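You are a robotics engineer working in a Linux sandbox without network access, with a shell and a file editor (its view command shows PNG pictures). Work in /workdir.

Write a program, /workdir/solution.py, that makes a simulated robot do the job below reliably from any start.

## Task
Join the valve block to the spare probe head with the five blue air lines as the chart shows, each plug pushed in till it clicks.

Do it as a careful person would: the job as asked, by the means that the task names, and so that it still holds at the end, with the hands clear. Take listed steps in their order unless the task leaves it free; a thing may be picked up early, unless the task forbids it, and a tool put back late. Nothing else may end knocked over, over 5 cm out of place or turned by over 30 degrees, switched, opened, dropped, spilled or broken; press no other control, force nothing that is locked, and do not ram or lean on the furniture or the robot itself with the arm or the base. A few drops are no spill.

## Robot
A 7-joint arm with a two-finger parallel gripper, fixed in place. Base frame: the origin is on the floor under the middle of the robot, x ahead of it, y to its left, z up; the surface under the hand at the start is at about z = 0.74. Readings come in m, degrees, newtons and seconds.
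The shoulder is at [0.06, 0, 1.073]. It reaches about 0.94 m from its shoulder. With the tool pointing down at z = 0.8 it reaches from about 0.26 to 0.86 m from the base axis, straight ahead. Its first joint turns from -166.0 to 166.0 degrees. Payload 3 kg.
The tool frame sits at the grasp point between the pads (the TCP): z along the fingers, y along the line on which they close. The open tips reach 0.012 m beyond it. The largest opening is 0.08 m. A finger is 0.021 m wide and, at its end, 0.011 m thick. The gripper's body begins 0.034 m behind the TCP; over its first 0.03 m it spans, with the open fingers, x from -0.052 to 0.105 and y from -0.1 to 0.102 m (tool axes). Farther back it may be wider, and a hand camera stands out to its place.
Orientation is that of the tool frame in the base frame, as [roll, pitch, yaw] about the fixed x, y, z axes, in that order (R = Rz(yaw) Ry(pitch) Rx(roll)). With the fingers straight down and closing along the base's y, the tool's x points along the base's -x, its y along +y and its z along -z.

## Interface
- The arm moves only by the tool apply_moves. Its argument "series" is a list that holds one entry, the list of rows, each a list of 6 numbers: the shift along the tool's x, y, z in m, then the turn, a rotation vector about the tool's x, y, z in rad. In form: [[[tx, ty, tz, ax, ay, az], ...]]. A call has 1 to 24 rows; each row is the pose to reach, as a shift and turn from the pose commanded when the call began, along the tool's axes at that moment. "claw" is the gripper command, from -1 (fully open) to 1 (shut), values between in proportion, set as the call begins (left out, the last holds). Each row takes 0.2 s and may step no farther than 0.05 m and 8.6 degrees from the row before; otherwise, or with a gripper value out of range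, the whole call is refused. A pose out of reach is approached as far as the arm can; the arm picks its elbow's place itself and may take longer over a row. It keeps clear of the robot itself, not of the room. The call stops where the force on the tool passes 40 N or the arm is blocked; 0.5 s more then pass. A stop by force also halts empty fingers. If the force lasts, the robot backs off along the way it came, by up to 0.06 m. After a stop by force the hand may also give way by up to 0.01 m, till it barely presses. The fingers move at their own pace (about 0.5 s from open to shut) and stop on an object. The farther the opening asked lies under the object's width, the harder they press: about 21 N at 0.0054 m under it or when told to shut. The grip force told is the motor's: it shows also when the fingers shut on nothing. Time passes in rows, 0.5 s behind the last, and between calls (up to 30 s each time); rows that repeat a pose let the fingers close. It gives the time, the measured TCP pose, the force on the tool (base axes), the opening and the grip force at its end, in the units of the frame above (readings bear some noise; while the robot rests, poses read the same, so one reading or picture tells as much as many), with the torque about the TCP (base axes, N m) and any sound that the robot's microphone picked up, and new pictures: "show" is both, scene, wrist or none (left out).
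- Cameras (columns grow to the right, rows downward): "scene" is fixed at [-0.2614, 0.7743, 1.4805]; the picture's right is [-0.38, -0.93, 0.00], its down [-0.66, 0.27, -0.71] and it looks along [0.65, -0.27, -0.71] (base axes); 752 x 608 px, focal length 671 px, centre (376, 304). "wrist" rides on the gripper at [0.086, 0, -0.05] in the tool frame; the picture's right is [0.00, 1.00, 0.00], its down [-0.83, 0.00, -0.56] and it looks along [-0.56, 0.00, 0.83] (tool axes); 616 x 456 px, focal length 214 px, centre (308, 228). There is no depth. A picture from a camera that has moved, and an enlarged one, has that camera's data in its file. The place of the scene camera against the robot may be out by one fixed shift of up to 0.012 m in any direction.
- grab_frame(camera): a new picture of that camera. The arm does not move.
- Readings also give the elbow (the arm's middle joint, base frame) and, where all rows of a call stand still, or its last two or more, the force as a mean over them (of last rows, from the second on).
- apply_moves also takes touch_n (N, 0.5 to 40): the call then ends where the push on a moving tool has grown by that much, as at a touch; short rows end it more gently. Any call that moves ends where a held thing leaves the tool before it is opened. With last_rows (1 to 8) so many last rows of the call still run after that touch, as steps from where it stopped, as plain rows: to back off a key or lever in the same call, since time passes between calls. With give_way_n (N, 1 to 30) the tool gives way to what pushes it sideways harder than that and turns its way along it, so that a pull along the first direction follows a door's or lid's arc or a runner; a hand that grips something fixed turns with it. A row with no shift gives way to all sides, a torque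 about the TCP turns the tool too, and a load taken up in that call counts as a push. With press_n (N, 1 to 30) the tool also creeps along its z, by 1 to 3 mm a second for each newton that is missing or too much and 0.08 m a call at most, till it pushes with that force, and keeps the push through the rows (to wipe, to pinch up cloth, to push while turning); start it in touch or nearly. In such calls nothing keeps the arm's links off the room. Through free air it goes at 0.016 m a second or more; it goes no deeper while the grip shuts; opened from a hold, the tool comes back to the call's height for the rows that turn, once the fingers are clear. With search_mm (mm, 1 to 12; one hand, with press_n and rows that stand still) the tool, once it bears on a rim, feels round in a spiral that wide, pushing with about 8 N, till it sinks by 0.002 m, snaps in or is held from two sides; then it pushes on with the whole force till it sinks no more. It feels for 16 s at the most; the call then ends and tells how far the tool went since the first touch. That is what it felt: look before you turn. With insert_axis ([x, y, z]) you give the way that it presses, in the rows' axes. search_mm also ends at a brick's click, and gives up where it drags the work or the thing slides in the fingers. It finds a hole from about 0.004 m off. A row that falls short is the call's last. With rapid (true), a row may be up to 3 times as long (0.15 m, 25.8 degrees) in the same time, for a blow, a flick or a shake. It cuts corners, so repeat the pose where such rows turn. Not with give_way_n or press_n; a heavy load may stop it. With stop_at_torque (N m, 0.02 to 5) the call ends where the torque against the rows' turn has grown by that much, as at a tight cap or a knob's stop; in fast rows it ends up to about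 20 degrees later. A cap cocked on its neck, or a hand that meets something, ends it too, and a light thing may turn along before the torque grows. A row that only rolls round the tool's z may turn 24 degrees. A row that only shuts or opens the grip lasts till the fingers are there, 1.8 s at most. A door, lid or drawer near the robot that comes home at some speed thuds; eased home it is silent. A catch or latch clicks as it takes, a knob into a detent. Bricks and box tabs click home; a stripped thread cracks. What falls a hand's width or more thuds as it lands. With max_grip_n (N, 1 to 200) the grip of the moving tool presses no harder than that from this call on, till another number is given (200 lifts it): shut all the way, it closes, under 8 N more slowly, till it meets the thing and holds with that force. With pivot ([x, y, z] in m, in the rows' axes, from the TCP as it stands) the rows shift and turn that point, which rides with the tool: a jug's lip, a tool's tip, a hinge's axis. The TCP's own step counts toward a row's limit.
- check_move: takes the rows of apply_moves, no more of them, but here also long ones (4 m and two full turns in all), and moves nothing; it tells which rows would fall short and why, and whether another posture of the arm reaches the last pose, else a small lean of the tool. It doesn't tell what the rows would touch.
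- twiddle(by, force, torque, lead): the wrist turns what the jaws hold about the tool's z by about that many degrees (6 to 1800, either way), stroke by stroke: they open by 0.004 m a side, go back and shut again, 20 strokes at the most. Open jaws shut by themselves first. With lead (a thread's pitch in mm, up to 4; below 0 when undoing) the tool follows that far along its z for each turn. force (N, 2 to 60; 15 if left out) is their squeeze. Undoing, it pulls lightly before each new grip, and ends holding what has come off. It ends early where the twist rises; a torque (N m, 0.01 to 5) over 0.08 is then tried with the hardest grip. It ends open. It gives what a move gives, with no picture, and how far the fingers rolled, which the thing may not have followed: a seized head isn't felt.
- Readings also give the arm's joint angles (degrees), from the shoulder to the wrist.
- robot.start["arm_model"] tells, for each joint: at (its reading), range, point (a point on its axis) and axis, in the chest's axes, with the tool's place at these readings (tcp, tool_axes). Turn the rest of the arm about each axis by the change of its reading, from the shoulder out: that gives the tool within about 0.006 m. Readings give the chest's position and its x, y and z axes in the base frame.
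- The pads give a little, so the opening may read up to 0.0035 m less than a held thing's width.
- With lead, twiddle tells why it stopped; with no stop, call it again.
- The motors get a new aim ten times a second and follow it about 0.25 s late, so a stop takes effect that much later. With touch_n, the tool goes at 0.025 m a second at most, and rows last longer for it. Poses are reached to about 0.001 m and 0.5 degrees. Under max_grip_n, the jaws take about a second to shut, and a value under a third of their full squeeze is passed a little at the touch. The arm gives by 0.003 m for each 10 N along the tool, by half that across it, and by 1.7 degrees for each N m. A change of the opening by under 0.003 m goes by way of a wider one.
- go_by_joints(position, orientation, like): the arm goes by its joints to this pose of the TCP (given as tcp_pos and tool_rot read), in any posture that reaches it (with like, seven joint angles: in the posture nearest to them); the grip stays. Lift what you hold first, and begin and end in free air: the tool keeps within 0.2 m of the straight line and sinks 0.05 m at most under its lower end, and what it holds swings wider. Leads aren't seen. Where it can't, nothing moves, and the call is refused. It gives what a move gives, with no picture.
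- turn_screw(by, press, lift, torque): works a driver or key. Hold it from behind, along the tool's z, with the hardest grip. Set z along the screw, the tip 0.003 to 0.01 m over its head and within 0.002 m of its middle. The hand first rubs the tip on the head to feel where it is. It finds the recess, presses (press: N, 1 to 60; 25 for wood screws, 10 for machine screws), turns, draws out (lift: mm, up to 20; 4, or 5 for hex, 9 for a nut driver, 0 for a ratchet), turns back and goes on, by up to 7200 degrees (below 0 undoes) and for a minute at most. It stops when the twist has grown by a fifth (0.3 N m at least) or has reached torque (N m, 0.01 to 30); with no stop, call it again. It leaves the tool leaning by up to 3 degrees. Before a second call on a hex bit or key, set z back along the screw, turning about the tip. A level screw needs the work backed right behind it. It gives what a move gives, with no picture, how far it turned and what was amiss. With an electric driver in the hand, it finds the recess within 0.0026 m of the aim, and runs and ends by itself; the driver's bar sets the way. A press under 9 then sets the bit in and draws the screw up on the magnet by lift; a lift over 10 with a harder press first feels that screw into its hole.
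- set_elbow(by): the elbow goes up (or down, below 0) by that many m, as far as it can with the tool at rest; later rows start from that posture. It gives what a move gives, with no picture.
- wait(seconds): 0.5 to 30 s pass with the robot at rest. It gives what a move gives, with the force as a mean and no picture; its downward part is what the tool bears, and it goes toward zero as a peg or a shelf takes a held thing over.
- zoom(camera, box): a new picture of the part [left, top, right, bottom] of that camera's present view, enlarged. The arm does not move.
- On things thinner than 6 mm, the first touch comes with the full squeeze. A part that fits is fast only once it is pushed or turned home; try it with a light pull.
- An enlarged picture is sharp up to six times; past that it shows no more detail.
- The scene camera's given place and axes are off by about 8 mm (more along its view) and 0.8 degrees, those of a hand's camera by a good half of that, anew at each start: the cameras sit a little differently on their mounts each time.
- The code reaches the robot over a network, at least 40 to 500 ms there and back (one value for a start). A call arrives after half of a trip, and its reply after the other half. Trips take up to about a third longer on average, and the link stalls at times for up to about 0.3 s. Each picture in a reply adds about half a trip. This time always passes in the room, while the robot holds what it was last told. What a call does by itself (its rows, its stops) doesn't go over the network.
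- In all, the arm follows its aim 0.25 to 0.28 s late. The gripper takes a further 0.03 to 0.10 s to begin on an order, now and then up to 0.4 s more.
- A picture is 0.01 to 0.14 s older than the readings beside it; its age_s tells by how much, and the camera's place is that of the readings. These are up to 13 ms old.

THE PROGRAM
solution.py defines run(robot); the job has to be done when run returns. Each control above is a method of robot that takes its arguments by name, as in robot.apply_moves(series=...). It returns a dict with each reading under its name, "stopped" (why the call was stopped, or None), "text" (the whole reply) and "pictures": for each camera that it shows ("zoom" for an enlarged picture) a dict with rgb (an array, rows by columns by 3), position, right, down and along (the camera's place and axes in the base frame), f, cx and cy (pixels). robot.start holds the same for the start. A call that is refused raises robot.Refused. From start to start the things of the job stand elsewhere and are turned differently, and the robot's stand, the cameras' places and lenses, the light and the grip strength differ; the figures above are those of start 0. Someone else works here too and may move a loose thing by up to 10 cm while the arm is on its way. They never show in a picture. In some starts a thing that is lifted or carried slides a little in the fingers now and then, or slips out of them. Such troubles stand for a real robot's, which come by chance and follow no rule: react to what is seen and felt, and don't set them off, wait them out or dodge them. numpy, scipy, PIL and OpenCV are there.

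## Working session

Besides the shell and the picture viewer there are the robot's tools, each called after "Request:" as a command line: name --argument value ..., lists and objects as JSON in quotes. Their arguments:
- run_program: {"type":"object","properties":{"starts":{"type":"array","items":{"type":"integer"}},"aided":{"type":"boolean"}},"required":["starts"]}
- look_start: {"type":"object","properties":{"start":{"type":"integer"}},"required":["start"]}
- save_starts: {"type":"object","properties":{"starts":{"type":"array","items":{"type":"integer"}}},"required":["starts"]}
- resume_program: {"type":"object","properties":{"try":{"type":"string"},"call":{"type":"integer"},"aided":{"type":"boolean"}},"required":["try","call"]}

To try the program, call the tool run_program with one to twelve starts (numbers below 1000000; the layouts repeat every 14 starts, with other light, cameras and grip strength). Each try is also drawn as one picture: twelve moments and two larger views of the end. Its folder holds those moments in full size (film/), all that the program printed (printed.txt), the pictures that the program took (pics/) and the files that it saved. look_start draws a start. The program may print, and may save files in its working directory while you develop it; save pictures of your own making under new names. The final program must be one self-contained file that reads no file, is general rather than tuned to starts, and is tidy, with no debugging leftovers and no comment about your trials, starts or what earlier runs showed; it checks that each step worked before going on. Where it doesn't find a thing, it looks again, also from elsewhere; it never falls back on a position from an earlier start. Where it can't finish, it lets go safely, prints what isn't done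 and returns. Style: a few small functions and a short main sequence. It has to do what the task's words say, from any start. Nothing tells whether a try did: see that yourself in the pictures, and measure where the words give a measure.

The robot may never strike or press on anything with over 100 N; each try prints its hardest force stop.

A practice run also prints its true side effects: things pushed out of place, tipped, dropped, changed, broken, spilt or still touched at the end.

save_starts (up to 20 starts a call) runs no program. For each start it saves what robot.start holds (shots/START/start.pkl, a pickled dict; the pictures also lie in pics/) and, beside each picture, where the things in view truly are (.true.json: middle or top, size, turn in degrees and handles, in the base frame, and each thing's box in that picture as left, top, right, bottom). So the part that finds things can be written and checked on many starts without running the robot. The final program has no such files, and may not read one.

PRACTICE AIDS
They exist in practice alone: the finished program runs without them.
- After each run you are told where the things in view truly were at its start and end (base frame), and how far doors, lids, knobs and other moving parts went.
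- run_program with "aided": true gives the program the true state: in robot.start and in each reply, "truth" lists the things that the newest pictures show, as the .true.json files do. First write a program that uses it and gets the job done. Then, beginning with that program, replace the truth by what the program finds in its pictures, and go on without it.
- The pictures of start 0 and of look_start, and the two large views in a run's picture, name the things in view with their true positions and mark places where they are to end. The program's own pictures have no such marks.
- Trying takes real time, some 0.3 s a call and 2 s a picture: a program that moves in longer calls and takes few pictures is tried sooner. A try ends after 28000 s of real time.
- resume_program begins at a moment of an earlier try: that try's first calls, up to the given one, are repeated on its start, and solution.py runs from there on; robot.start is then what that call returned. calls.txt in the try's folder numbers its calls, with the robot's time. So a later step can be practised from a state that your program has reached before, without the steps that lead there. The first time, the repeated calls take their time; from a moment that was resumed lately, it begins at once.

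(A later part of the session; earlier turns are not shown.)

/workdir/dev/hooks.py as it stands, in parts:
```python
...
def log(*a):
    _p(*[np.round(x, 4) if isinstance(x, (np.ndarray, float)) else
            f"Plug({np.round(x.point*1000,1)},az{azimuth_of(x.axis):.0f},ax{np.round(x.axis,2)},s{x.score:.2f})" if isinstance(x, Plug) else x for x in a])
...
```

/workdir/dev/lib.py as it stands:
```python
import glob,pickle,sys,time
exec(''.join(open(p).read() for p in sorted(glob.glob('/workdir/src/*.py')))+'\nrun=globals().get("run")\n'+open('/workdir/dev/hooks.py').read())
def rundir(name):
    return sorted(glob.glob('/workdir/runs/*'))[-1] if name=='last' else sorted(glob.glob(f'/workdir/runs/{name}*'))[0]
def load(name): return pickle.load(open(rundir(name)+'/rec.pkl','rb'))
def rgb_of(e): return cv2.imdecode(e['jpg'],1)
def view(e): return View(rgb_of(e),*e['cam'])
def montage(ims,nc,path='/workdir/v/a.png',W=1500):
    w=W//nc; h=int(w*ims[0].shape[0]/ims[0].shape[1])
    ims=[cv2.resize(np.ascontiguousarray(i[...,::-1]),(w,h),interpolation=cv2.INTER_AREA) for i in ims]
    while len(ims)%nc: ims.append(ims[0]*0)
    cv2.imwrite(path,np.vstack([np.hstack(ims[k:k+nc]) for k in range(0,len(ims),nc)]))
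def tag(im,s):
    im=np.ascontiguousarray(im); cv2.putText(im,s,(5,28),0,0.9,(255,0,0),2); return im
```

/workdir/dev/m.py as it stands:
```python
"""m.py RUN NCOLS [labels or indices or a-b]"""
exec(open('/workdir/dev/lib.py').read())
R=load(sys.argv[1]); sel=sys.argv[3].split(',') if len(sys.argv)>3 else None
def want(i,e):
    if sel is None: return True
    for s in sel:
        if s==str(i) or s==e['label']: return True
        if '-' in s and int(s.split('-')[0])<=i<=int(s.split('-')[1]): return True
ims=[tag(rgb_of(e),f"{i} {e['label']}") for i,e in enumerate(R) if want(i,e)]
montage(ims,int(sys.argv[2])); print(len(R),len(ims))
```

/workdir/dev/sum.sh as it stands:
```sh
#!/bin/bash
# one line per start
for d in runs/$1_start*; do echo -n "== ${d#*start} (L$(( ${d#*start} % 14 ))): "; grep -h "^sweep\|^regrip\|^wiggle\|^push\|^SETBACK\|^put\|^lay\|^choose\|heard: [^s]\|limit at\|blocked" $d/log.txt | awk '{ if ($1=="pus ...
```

```bash
cd /workdir; sed -n 335,392p runs/050_start171/log.txt | cut -c1-190; python dev/m.py 050_start171 4 68-75,82,83,84
```

```text
put Plug([ 124.9 -199.7    6.3],az-38,ax[ 0.78 -0.62  0.  ],s1.00) [0.   0.   0.06]
  [486 draw] [ 127.2 -200.2   73.8] [-38   0   0] miss 1.4 0.1 F [-0.3  0.2 -0.7] gap 13.5 q [126, 34, -84, 170, 81, 34, -88] el 1.33
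  [489 set_down] [ 126.4 -199.3   27.2] [-38   0   0] miss 1.6 0.1 F [-1.1 -0.8  0. ] gap 13.5 q [108, 39, -64, 165, 96, 34, -99] el 1.3
  [491 set_down] [ 126.1 -199.9   14.6] [-38   0   0] miss 0.8 0.1 F [-0.8 -1.  -0.3] gap 13.5 q [105, 41, -60, 164, 100, 35, -101] el 1.28
  [493 let_go] [ 126.1 -199.9   14.6] [-38   0   0] miss 0.7 0.1 F [-0.1  0.   0.1] gap 22.8 q [105, 41, -60, 164, 100, 35, -101] el 1.28
  [496 rise] [ 127.6 -201.6  198.8] [-38   0   0] miss 2.1 0.1 F [0.5 0.  0.4] gap 22.8 q [137, 87, -109, 170, 70, 90, -86] el 1.12
  [498 hover] [  -0.2 -139.3  297.9] [-90   0   0] miss 2.2 0.1 F [ 0.4 -0.4 -0.2] gap 22.8 q [129, 83, -117, 146, 64, 99, -20] el 1.15
  [504 swing] [   0.2 -139.8  300.4] [-90   0   0] miss 0.0 0.0 F [0.2 0.  0.2] gap 22.8 q [31, -28, 0, 152, 0, 56, 32] el 1.39
  [505 hover] [  0.2 -67.1 213.2] [-90  16   0] miss 2.0 0.2 F [ 0.8  0.2 -1.4] gap 79.7 q [30, -1, -6, 136, 8, 60, 20] el 1.39
  <pic 64 halves>
  <pic 65 halves>
  <pic 66 halves>
  <pic 67 halves>
survey Plug([ 99.  -77.    6.3],az0,ax[1. 0. 0.],s1.00) Plug([ 126.  -199.     6.3],az-40,ax[ 0.77 -0.64  0.  ],s0.95) Plug([-149.  -109.     6.3],az-170,ax[-0.98 -0.17  0.  ],s0.77) Plug([-
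choose Plug([ 126.  -199.     6.3],az-40,ax[ 0.77 -0.64  0.  ],s0.95) direct 11.6372
  [513 close_look] [  83.4 -247.   125.3] [-40  30   0] miss 1.7 0.3 F [ 0.1 -1.  -0.7] gap 22.5 q [34, -10, -1, 165, -10, 55, -9] el 1.4
  <pic 68 close_look>
  [515 close_look] [ 124.  -198.8   65.9] [-40  45   0] miss 1.5 0.1 F [-0.   0.2 -0.4] gap 22.5 q [29, 14, -4, 151, -19, 59, -8] el 1.36
  <pic 69 close_look>
close Plug([ 126.  -199.     6.3],az-40,ax[ 0.77 -0.64  0.  ],s1.00) Plug([ 126.  -199.     6.3],az-40,ax[ 0.77 -0.64  0.  ],s1.00) Plug([ 126.  -199.     6.3],az-40,ax[ 0.77 -0.64  0.  ],s1
  [518 pick_up] [ 125.7 -198.6   37.1] [-40  45   0] miss 2.0 0.1 F [-0.1 -0.2  0.1] gap 22.5 q [32, 19, -6, 149, -19, 55, -8] el 1.35
  [519 creep] [ 123.5 -198.    35. ] [-40  45   0] miss 1.5 0.1 F [-0.2  0.  -0.1] gap 22.5 q [32, 20, -6, 149, -19, 55, -8] el 1.34
  [522 pick_up] [ 122.5 -196.9   17.1] [-40  45   0] miss 1.0 0.1 F [-0.4 -1.1 -0.3] gap 22.5 q [31, 23, -6, 148, -19, 53, -7] el 1.33
  [524 pick_up] [ 122.5 -197.    17.1] [-40  45   0] miss 0.9 0.0 F [ 0.1  0.1 -0.1] gap 10.4 q [31, 23, -6, 148, -19, 53, -7] el 1.33
  [526 draw] [ 121.4 -196.9   45.5] [-40  45   0] miss 1.7 0.0 F [-0.   0.7  0.7] gap 10.4 q [32, 18, -6, 149, -18, 57, -8] el 1.35
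  [536 draw] [  12.5 -120.8  242.6] [-40  45   0] miss 1.8 0.2 F [ 0.4 -0.4 -1. ] gap 10.4 q [35, 6, 0, 124, -11, 93, -12] el 1.38
  [543 draw] [  -0.1 -151.4  385.3] [-40  45   0] miss 1.4 0.2 F [-1.5 -0.4 -0.5] gap 10.4 q [36, -5, 2, 116, -9, 113, -12] el 1.4
lay Plug([ 102.9 -197.9    6.3],az-121,ax[-0.52 -0.86  0.  ],s1.00) 0.0163
  [547 plug_valve] [  44.3 -255.1  383.9] [-158   45    0] miss 1.4 0.2 F [ 0.3 -0.1 -0.3] gap 10.4 q [8, -57, -4, 162, 40, 89, 69] el 1.31
  [550 plug_valve] [  44.3 -255.1  383.9] [-158   45    0] miss 1.3 0.1 F [-0.1  0.1 -0.3] gap 10.4 q [8, -57, -4, 162, 40, 89, 69] el 1.31
  [554 plug_valve] [ 72.1 -45.1 159.9] [-118   10    0] miss 1.0 0.2 F [ 0.8  0.2 -0.2] gap 10.4 q [16, 1, 0, 145, 10, 42, 35] el 1.39
  [559 insert] [89.9 -9.4 80.5] [-118  -45    0] miss 1.0 0.2 F [ 0.1  0.3 -1.6] gap 10.4 q [103, 66, -57, 139, 119, 6, -23] el 1.16
  <pic 70 in_hand>
held (along 3.8 up -11.1 y -0.0 pitch -0.0 s 1.00) slide -0.7001 0
  <pic 71 in_hand>
tilt 3.8 0.82
trial 0.0 0.0 0
  [561 come_down] [90.1 -9.4 76.8] [-118  -45    0] miss 0.9 0.2 F [-0.2 -0.   0.2] gap 10.4 q [103, 66, -57, 139, 120, 6, -23] el 1.16
  [562 creep] [91.7 -9.3 74.6] [-118  -45    0] miss 1.0 0.1 F [ 0.2  0.1 -0.1] gap 10.4 q [103, 67, -57, 139, 120, 7, -24] el 1.15
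  [564 creep] [ 90.3 -10.1  70.8] [-118  -45    0] miss 0.9 0.1 F [-0.1  0.1 -0.2] gap 10.4 q [103, 68, -56, 138, 121, 7, -23] el 1.15
  [565 creep] [90.5 -9.8 69. ] [-118  -45    0] miss 1.0 0.1 F [ 0.4  0.  -0.1] gap 10.4 q [103, 68, -56, 138, 121, 7, -23] el 1.15
  [566 push_home] [ 90.5 -10.1  67.4] [-118  -45    0] miss 0.9 0.2 F [0.9 1.9 2.5] gap 10.4 q [103, 69, -56, 138, 122, 7, -23] el 1.15
  [568 push_home] [ 90.3 -10.3  66.8] [-118  -46    0] miss 3.3 0.6 F [ 1.4  3.5 10. ] gap 10.4 q [103, 69, -56, 138, 122, 7, -23] el 1.14
push 0.6 -0.2 -1.3 10.0 False
  [569 click_in] [ 90.3 -10.9  77.9] [-118  -45    0] miss 0.8 0.1 F [-0.9 -0.5 -1.1] gap 10.4 q [104, 66, -57, 139, 120, 6, -23] el 1.16
  <pic 72 in_hand>
held (along 3.1 up -11.1 y 0.0 pitch -0.0 s 1.00) slide 0.2484 0
  <pic 73 in_hand>
tilt 0.9 0.71
trial -2.8 0.0 0
  [571 come_down] [91.8 -8.3 78. ] [-118  -45    0] miss 1.2 0.2 F [ 0.3 -0.6 -0.2] gap 10.4 q [103, 67, -57, 139, 120, 7, -24] el 1.16
  [572 creep] [91.9 -6.  74.6] [-118  -45    0] miss 1.0 0.1 F [-0.2  0.  -0.3] gap 10.4 q [103, 67, -57, 138, 120, 7, -24] el 1.15
  [574 creep] [92.3 -8.6 71. ] [-118  -45    0] miss 0.9 0.1 F [ 0.2 -0.4 -0.3] gap 10.4 q [103, 68, -56, 138, 121, 7, -24] el 1.15
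  [575 creep] [92.6 -6.7 70.1] [-118  -45    0] miss 0.8 0.1 F [-0.3  0.  -0.3] gap 10.4 q [103, 68, -56, 138, 121, 8, -24] el 1.14
  [576 push_home] [92.7 -7.  67.8] [-118  -45    0] miss 1.5 0.2 F [-0.2 -0.1  3. ] gap 10.4 q [103, 69, -56, 138, 122, 8, -24] el 1.14
  [578 push_home] [92.6 -7.3 67.5] [-118  -45    0] miss 4.0 0.4 F [-0.9 -0.3 10.5] gap 10.4 q [103, 69, -56, 138, 122, 7, -24] el 1.14
push -0.3 0.5 -0.8 10.5 False
  [579 click_in] [92.3 -8.  78.7] [-118  -45    0] miss 1.5 0.1 F [-0.4  0.2 -0.5] gap 10.4 q [103, 67, -57, 139, 120, 7, -24] el 1.16
140 11
```

View /workdir/v/a.png

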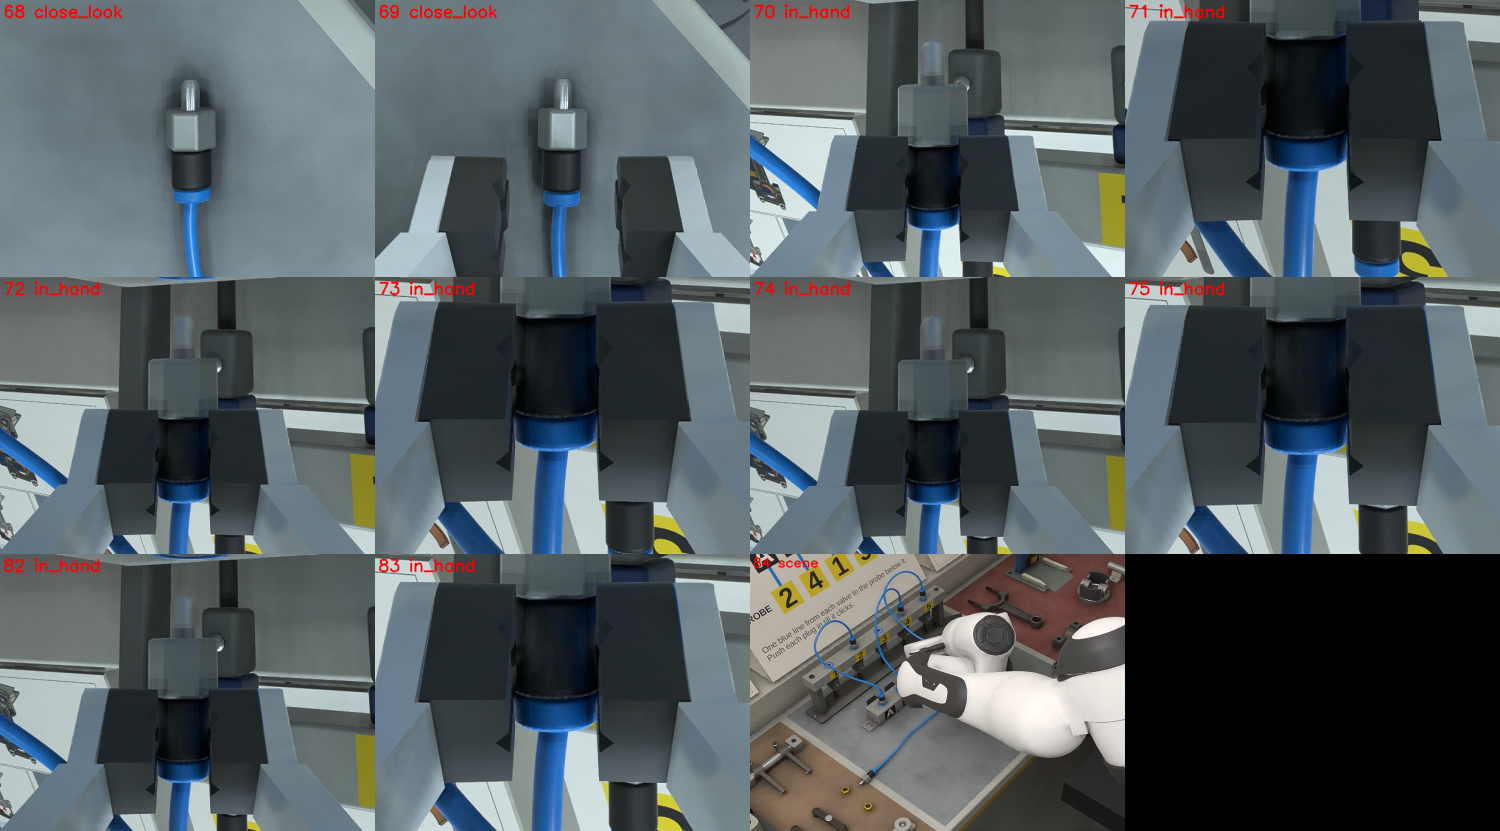

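```bash
cd /workdir; cat > /tmp/t70.py <<'E'
import glob,re,collections
c=collections.Counter(); n=collections.Counter()
for f in sorted(glob.glob('runs/04[0-9]_*/log.txt')+glob.glob('runs/05*/log.txt')+glob.glob('runs/03[5-9]_*/log.txt')):
    t=None
    for l in open(f):
        if l.startswith('trial'): t=tuple(l.split()[1:3])
        elif l.startswith('sweep'): t=None
        elif l.startswith('push') and t:
            w=l.split()
            try: z=float(w[3])
            except: continue
            n[t]+=1; c[t]+= z<-3; t=None
for k in n: print(k,c[k],n[k])
E
python /tmp/t70.py; grep -n "^push\|^trial\|push_home\]" runs/050_start171/log.txt | sed -n 30,62p | cut -c1-120
```

```text
('0.0', '0.0') 1174 1210
('-2.8', '0.0') 25 35
('2.8', '0.0') 4 10
('-5.5', '-0.7') 6 9
('5.5', '0.7') 0 3
('-1.5', '2.0') 1 3
('1.5', '-2.0') 0 2
208:  [299 push_home] [ 61.3  85.2 135.5] [-105  -43   -1] miss 4.6 0.5 F [ 0.   0.7 11.8] gap 10.1 q [62, 32, -33, 139,
209:  [300 push_home] [ 61.3  85.1 135.4] [-105  -43   -1] miss 7.4 0.7 F [ 0.6  0.2 18.3] gap 10.1 q [61, 32, -33, 139,
210:push -0.8 -0.0 -9.7 18.3 True
249:trial 0.0 0.0 0
254:  [381 push_home] [-101.1   -9.4   65.4] [-118  -44    0] miss 0.6 0.4 F [-0.5 -1.   2.1] gap 10.5 q [103, 52, -58, 
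255:  [383 push_home] [-100.7   -9.4   63.6] [-118  -44    0] miss 1.3 0.2 F [-2.3  1.1  5.8] gap 10.5 q [103, 52, -58, 
256:  [384 push_home] [-101.1   -9.1   62.2] [-118  -44    0] miss 3.0 0.1 F [ 0.4 -1.8 10.8] gap 10.5 q [103, 53, -58, 
257:  [386 push_home] [-101.    -9.1   59.3] [-118  -44    0] miss 3.1 0.2 F [ 0.9 -0.   8.9] gap 10.5 q [103, 53, -58, 
258:  [387 push_home] [-101.    -8.9   58.3] [-118  -44    0] miss 5.0 0.1 F [ 1.8 -0.8 12.1] gap 10.5 q [103, 53, -58, 
259:  [388 push_home] [-101.    -8.9   58.2] [-118  -44    0] miss 7.9 0.2 F [ 2.  -3.1 23.7] gap 10.5 q [103, 53, -58, 
260:push -0.6 -0.2 -9.9 23.7 True
296:trial 0.0 0.0 0
301:  [433 push_home] [-67.2  83.3 142.9] [-105  -45    0] miss 1.2 0.2 F [0.5 1.2 1.1] gap 10.6 q [83, 38, -60, 127, -6
302:  [434 push_home] [-67.   83.3 140.9] [-105  -45    0] miss 1.9 0.1 F [0.9 0.1 3.8] gap 10.6 q [84, 39, -61, 128, -5
303:  [435 push_home] [-67.   83.2 139.2] [-105  -45    0] miss 3.2 0.1 F [ 1.7 -1.3  7.9] gap 10.6 q [85, 40, -62, 128,
304:  [437 push_home] [-67.3  83.5 136.8] [-105  -45    0] miss 3.8 0.2 F [ 1.  -0.7  9.9] gap 10.6 q [87, 42, -63, 129,
305:  [438 push_home] [-67.6  84.3 133.9] [-105  -45    0] miss 3.9 0.2 F [ 1.9 -0.6 10.5] gap 10.6 q [87, 44, -63, 129,
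306:  [440 push_home] [-67.6  84.3 133.8] [-105  -45    0] miss 6.8 0.4 F [ 2.3 -1.4 17.9] gap 10.6 q [88, 45, -64, 130,
307:push -0.7 -0.7 -10.4 17.9 True
371:trial 0.0 0.0 0
376:  [566 push_home] [ 90.5 -10.1  67.4] [-118  -45    0] miss 0.9 0.2 F [0.9 1.9 2.5] gap 10.4 q [103, 69, -56, 138, 1
377:  [568 push_home] [ 90.3 -10.3  66.8] [-118  -46    0] miss 3.3 0.6 F [ 1.4  3.5 10. ] gap 10.4 q [103, 69, -56, 138
378:push 0.6 -0.2 -1.3 10.0 False
384:trial -2.8 0.0 0
389:  [576 push_home] [92.7 -7.  67.8] [-118  -45    0] miss 1.5 0.2 F [-0.2 -0.1  3. ] gap 10.4 q [103, 69, -56, 138, 1
390:  [578 push_home] [92.6 -7.3 67.5] [-118  -45    0] miss 4.0 0.4 F [-0.9 -0.3 10.5] gap 10.4 q [103, 69, -56, 138, 1
391:push -0.3 0.5 -0.8 10.5 False
397:trial 2.8 0.0 0
402:  [586 push_home] [ 90.1 -12.4  68.2] [-118  -44    0] miss 1.5 0.1 F [-0.4  0.2  2.4] gap 10.4 q [103, 68, -56, 139
403:  [588 push_home] [ 90.2 -12.6  67.9] [-118  -45    0] miss 4.0 0.4 F [-1.   0.7 10.9] gap 10.4 q [104, 68, -56, 139
404:push -0.1 0.8 -1.2 10.9 False
410:trial -5.5 -0.7 0
415:  [596 push_home] [92.9 -4.8 68.2] [-118  -44    0] miss 1.9 0.2 F [-0.1  0.1  4.2] gap 10.4 q [102, 68, -57, 138, 1
```

```bash
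cd /workdir; sh dev/sum.sh 047 | grep 142; cat runs/047_start142/printed.txt; python - <<'E'
exec(open('/workdir/dev/lib.py').read())
R=load('047_start142')
print([(i,e['label']) for i,e in enumerate(R)][:20], len(R))
E
ls runs | grep -E "start(2|16|30|44|58|72|86|100|114|128|142)$"; ls shots | head -50; ls dev
```

```text
== 142 (L2): o[the line is caught] Dl+ oput D+ Dl+ D+ Dl+ D+ oput Dl+ D+ oput [the line has slipped out of the fi] o[the line is caught] oput [the line has slipped out of the fi] [no plug lies where it can be taken] [no plug lies where it can be taken] [no plug lies where it can be taken] [no plug lies where it can be taken] [no plug lies where it can be taken] [no plug lies where it can be taken] [no plug lies where it can be taken] [no plug lies where it can be taken] [no plug lies where it can be taken] [no plug lies where it can be taken] [no plug lies where it can be taken] [no plug lies where it can be taken] [no plug lies where it can be taken] ports ABDE2345
Line D-5: the line is caught.
Line C-1: the line has slipped out of the fingers.
Line C-1: the line is caught.
Line C-1: the line has slipped out of the fingers.
Line C-1: no plug lies where it can be taken.
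Line C-1: no plug lies where it can be taken.
Line C-1: no plug lies where it can be taken.
Line C-1: no plug lies where it can be taken.
Line C-1: no plug lies where it can be taken.
Line C-1: no plug lies where it can be taken.
Line C-1: no plug lies where it can be taken.
Line C-1: no plug lies where it can be taken.
Line C-1: no plug lies where it can be taken.
Line C-1: no plug lies where it can be taken.
Line C-1: no plug lies where it can be taken.
Line C-1: no plug lies where it can be taken.
Line C-1: no plug lies where it can be taken.
Not done: C-1.
real time 1075
[(0, 'from_near'), (1, 'from_near'), (2, 'from_near'), (3, 'from_near'), (4, 'from_near'), (5, 'from_there'), (6, 'from_there'), (7, 'halves'), (8, 'halves'), (9, 'halves'), (10, 'halves'), (11, 'close_look'), (12, 'close_look'), (13, 'scene'), (14, 'halves'), (15, 'halves'), (16, 'halves'), (17, 'halves'), (18, 'close_look'), (19, 'close_look')] 181
007_start2
010_start2
013_start2
015_start16
016_start2
017_start16
018_start16
019_start16
020_start16
021_start16
022_start16
023_start16
025_start30
027_start58
028_start58
030_start58
031_start58
037_start72
038_start72
038_start86
047_start142
0
1
10
11
12
13
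14
15
16
17
18
19
2
27
3
4
40
41
42
43
44
45
46
47
48
49
5
50
51
52
53
54
55
56
57
58
6
7
8
9
base.py
benches.pkl
cal0.pkl
e1.py
e10.py
e11.py
e12.py
e13.py
e14.py
e15.py
e16.py
e17.py
e2.py
e3.py
e4.py
e5.py
e6.py
e7.py
e8.py
e9.py
fix.py
hooks.py
k2.py
kin.py
lay.py
lib.py
m.py
meas.py
meas2.py
meas3.py
mkres.py
mont.py
ports.py
resume.py
s.sh
sub.py
sum.sh
t1.py
t2.py
t3.py
t4.py
```

Request:
look_start --start 2

```text
time: 0.0
tcp_pos: [-0.0963, 0.4755, 1.0944]
tool_rot: [179.9, 0.0, -180.0]
wrist_force: [-0.3, -0.7, 0.6]
moment: [0.0, -0.04, 0.01]
finger_gap: 0.0798
finger_force: 0.0
joint angles: [60.1, -13.1, 45.4, 125.3, 10.3, 64.3, 100.2]
elbow: [0.0039, 0.0147, 1.3958]
chest position: [-0.0, -0.0002, 1.073]
chest axes: [[1.0, 0.0, 0.0], [0.0, 1.0, 0.0], [0.0, 0.0, 1.0]]
pictures: runs/051_start2/pics/000_scene.png, runs/051_start2/pics/000_wrist.png
```

```bash
cd /workdir; python dev/m.py 047_start142 3 0-13; ls runs/047_start142/pics | head -5
```

```text
181 14
000_scene.json
000_scene.png
000_wrist.json
000_wrist.png
005_zoom.json
```

View /workdir/v/a.png

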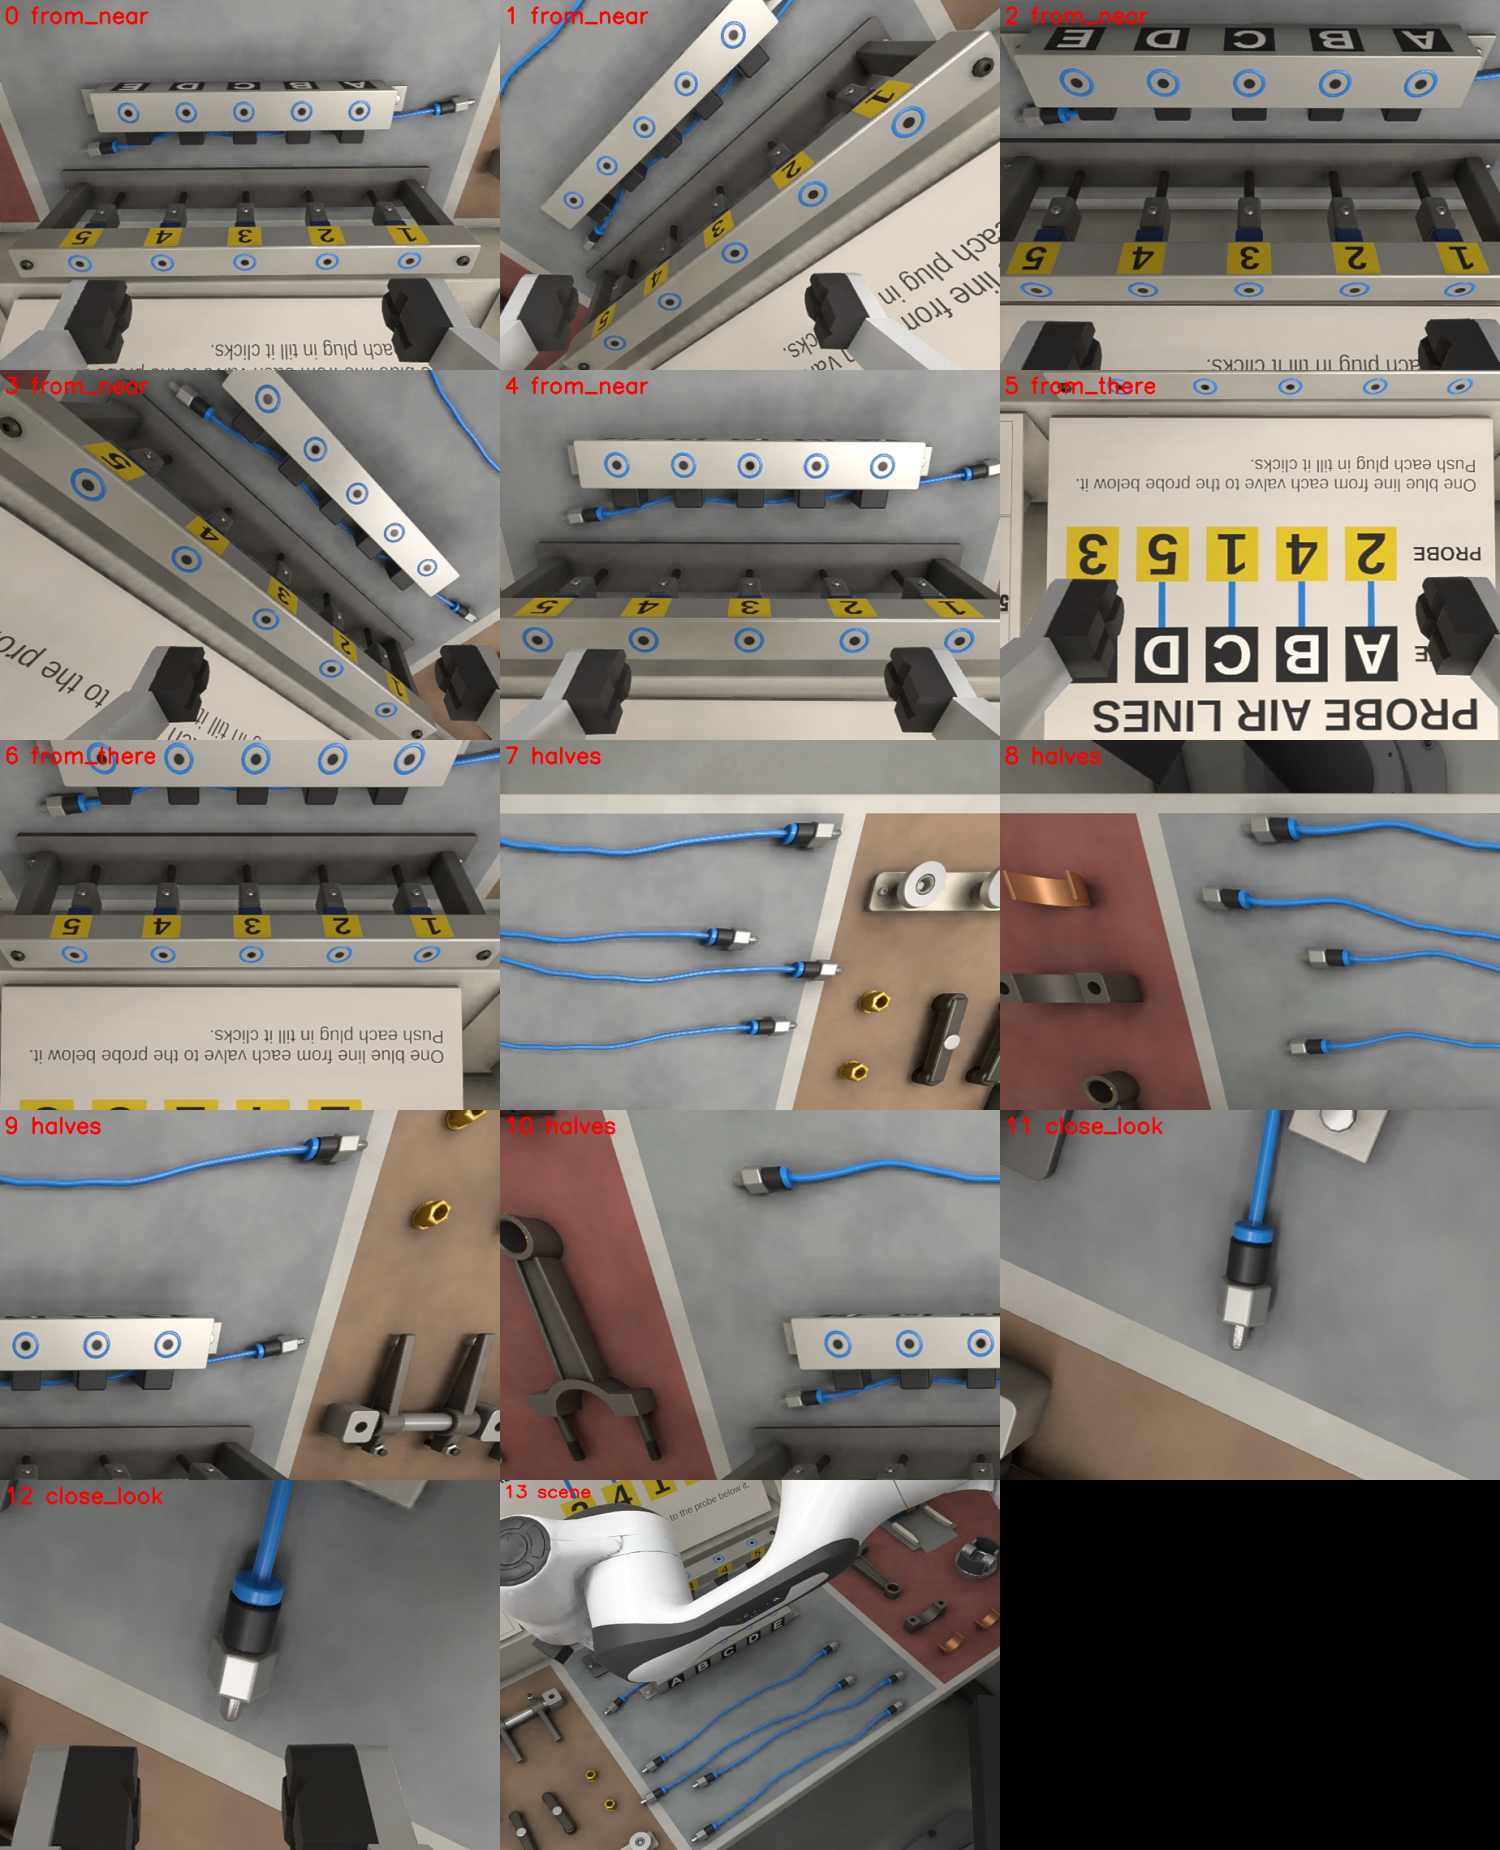

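View /workdir/runs/051_start2/pics/000_scene.png

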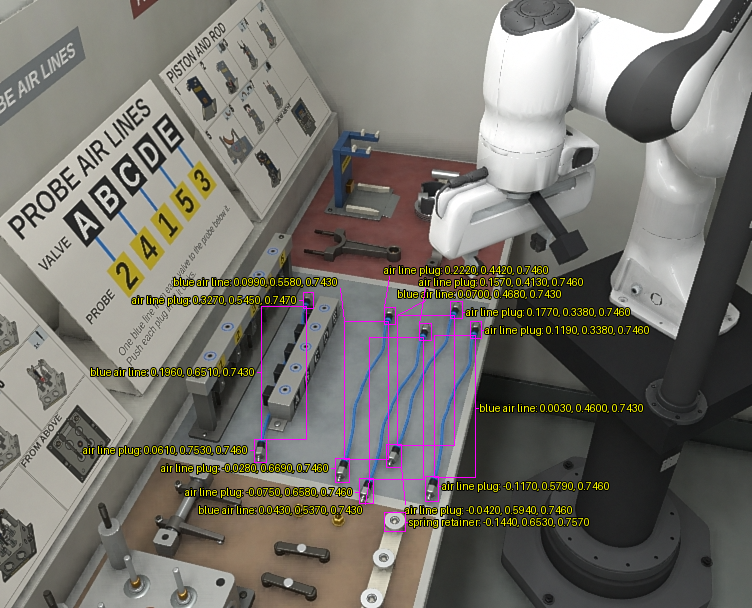

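```bash
cd /workdir; ls -lt dev/e*.py | head -20; for r in 015_start16 017_start16 018_start16 019_start16 020_start16 021_start16 022_start16 023_start16 027_start58 028_start58 030_start58 031_start58; do echo "== $r $(wc -l < runs/$r/log.txt) $(head -c 200 runs/$r/printed.txt | tr '\n' ' ')"; done; for e in 9 10 11 12 13; do echo "--- e$e"; cat dev/e$e.py | cut -c1-200 | head -50; done
```

```text
-rw-r--r-- 1 agent agent  135 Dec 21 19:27 dev/e17.py
-rw-r--r-- 1 agent agent   94 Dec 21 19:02 dev/e16.py
-rw-r--r-- 1 agent agent   32 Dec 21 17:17 dev/e15.py
-rw-r--r-- 1 agent agent 1118 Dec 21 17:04 dev/e14.py
-rw-r--r-- 1 agent agent 1223 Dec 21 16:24 dev/e13.py
-rw-r--r-- 1 agent agent 1153 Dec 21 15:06 dev/e12.py
-rw-r--r-- 1 agent agent 1389 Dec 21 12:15 dev/e11.py
-rw-r--r-- 1 agent agent   81 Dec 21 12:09 dev/e10.py
-rw-r--r-- 1 agent agent 1424 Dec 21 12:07 dev/e8.py
-rw-r--r-- 1 agent agent  337 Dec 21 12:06 dev/e9.py
-rw-r--r-- 1 agent agent 1318 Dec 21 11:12 dev/e7.py
-rw-r--r-- 1 agent agent 1904 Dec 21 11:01 dev/e6.py
-rw-r--r-- 1 agent agent  868 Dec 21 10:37 dev/e5.py
-rw-r--r-- 1 agent agent 1530 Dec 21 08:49 dev/e4.py
-rw-r--r-- 1 agent agent 1576 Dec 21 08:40 dev/e3.py
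-rw-r--r-- 1 agent agent 3987 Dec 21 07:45 dev/e2.py
-rw-r--r-- 1 agent agent 1425 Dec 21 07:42 dev/e1.py
== 015_start16 506 Line E-3: the fingers do not get down beside the plug. Line E-3: the fingers do not get down beside the plug. Not done: E-3, D-5, C-1, B-4, A-2. real time 1282 
== 017_start16 18 real time 103 
== 018_start16 8 real time 29 
== 019_start16 13 real time 60 
== 020_start16 12 real time 21 
== 021_start16 23 real time 57 
== 022_start16 12 real time 159 
== 023_start16 21 real time 54 
== 027_start58 8 real time 14 
== 028_start58 13 real time 19 
== 030_start58 20 real time 18 
== 031_start58 31 [6 8 5 9 7] real time 48 
--- e9
def run(robot):
    arm = Arm(robot)
    arm.move(pose_at([0.25, 0.5, 1.25], 45, 0))
    arm.move(pose_at([0.25, 0.5, 1.25], 45, -45))
    arm.move(pose_at([0.25, 0.5, 1.25], 45, -60))
    arm.look(np.array([-0.156, 0.172, 1.2]), 0.8)
    arm.move(pose_at([-0.05, 0.62, 1.25], 80, -60))
    arm.look(np.array([-0.156, 0.172, 1.2]), 0.8)
--- e10
def run(robot):
    arm = Arm(robot)
    find_bench(arm); print(read_chart(arm))
--- e11
_plug_probe = Job.plug_probe
def plug_probe(self, valve, probe):
    arm, port = self.arm, self.ports[probe]
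    between = (port + self.ports[valve]) / 2 * X - 0.1 * Y + 0.2 * Z
    if probe in (6, 8) and probe not in DONE:
        DONE.append(probe)
        for name, azimuth, spots in (("high", -105, [(0.05, 0.06), (0, 0.057)]), ("low", -105, [(0.14, 0.012)]),
                                     ("over", -105, [(0.06, 0.08), (-0.022, 0.08), (-0.022, 0.012)]),
                                     ("az75", -75, [(0.05, 0.06), (0, 0.057)]), ("az135", -135, [(0.05, 0.06), (0, 0.057)])):
            way = [pose_at(between, azimuth, 25)] + [upright(self.held, port + up * Z + out * level(float(azimuth)), azimuth) for out, up in spots + [(0, 0.012)]]
            if not arm.reaches(*way):
                log("variant", name, "unreachable"); continue
            arm.go(*way, step=0.025)
            for h in (0.004, 0.001):
                arm.creep(upright(self.held, port + h * Z, azimuth))
            arm.nudge(-0.003 * Z); arm.nudge(-0.002 * Z)
            arm.look(port + 0.012 * Z, 0.03)
            _REC[-1]["label"] = f"V {name} {probe}"; _REC[-1]["port"] = port
            log("variant", name, probe, arm.force)
            arm.go(way[-1], step=0.005)
            arm.go(*way[::-1][1:], step=0.025)
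    _plug_probe(self, valve, probe)
DONE = []
Job.plug_probe = plug_probe
--- e12
_RNG = [None]
_move = Arm.move
def _drop(arm, name):
    log("DROP", name, np.round(arm.pose[:3] * 1000))
    arm.open_to(OPENING); arm.open_to(0)
    shot(arm, "drop " + name)
    raise Setback("emulated slip " + name)
def move(self, *waypoints, **options):
    f = _sys._getframe(1); names = []
    while f is not None and len(names) < 4: names.append(f.f_code.co_name); f = f.f_back
    name = next((n for n in names if n in ("lift_line", "plug_valve", "plug_probe")), None)
    if _RNG[0] is None: _RNG[0] = np.random.default_rng(int(abs(sum(self.robot.start["wrist_force"]) * 1000 + self.robot.start["tcp_pos"][0] * 1e4)))
    if name and self.gap > 0.008 and self.gap < 0.015 and "push_home" not in names and "sweep_in" not in names and _RNG[0].random() < 0.12 and COUNT[0] < 3:
        COUNT[0] += 1
        poses = self.path(waypoints, 0.02)
        poses = poses[:max(2, int(len(poses) * _RNG[0].uniform(0.2, 1)))]
        for first in range(0, len(poses), 24): self.run_rows(poses[first:first + 24])
        _drop(self, name + ("/insert" if "insert" in names else ""))
    return _move(self, *waypoints, **options)
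COUNT = [0]
Arm.move = move
--- e13
def depth(arm, tag):
    r = arm.robot.grab_frame(camera="scene")
    t = r.get("truth") or []
    if isinstance(t, dict): t = t.get("things", [])
    out = []
    for x in t:
        if x.get("name") == "air line plug":
            p = (np.array(x["centre"]) - arm.origin) @ arm.frame
            k = np.linalg.norm(PORTS + 0.009 * Z - p, axis=1).argmin()
            if np.linalg.norm(PORTS[k] + 0.009 * Z - p) < 0.015:
                out.append(f"{PORT_NAMES[k]}:{x['centre'][2] * 1000 - 749 - PORTS[k][2] * 1000:.1f}")
                if not SHOWN: SHOWN.append(1); log("TRUTH", x)
    log("DEPTH", tag, "z", round(arm.pose[2] * 1000, 1), "F", round(arm.force[2], 1), *sorted(out))
SHOWN = []
_push_home = push_home
def push_home(arm, held, spot, azimuth, force):
    sunk, clicked = _push_home(arm, held, spot, azimuth, force)
    if clicked:
        depth(arm, "click")
        for _ in range(4):
            if arm.force[2] > 16: break
            arm.nudge(-0.002 * Z); depth(arm, "more")
    return sunk, clicked
_insert = insert
def insert(arm, *a):
    _insert(arm, *a); depth(arm, "left")
_check = Job.check_ports
def check_ports(self):
    _check(self); depth(self.arm, "check")
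Job.check_ports = check_ports
```

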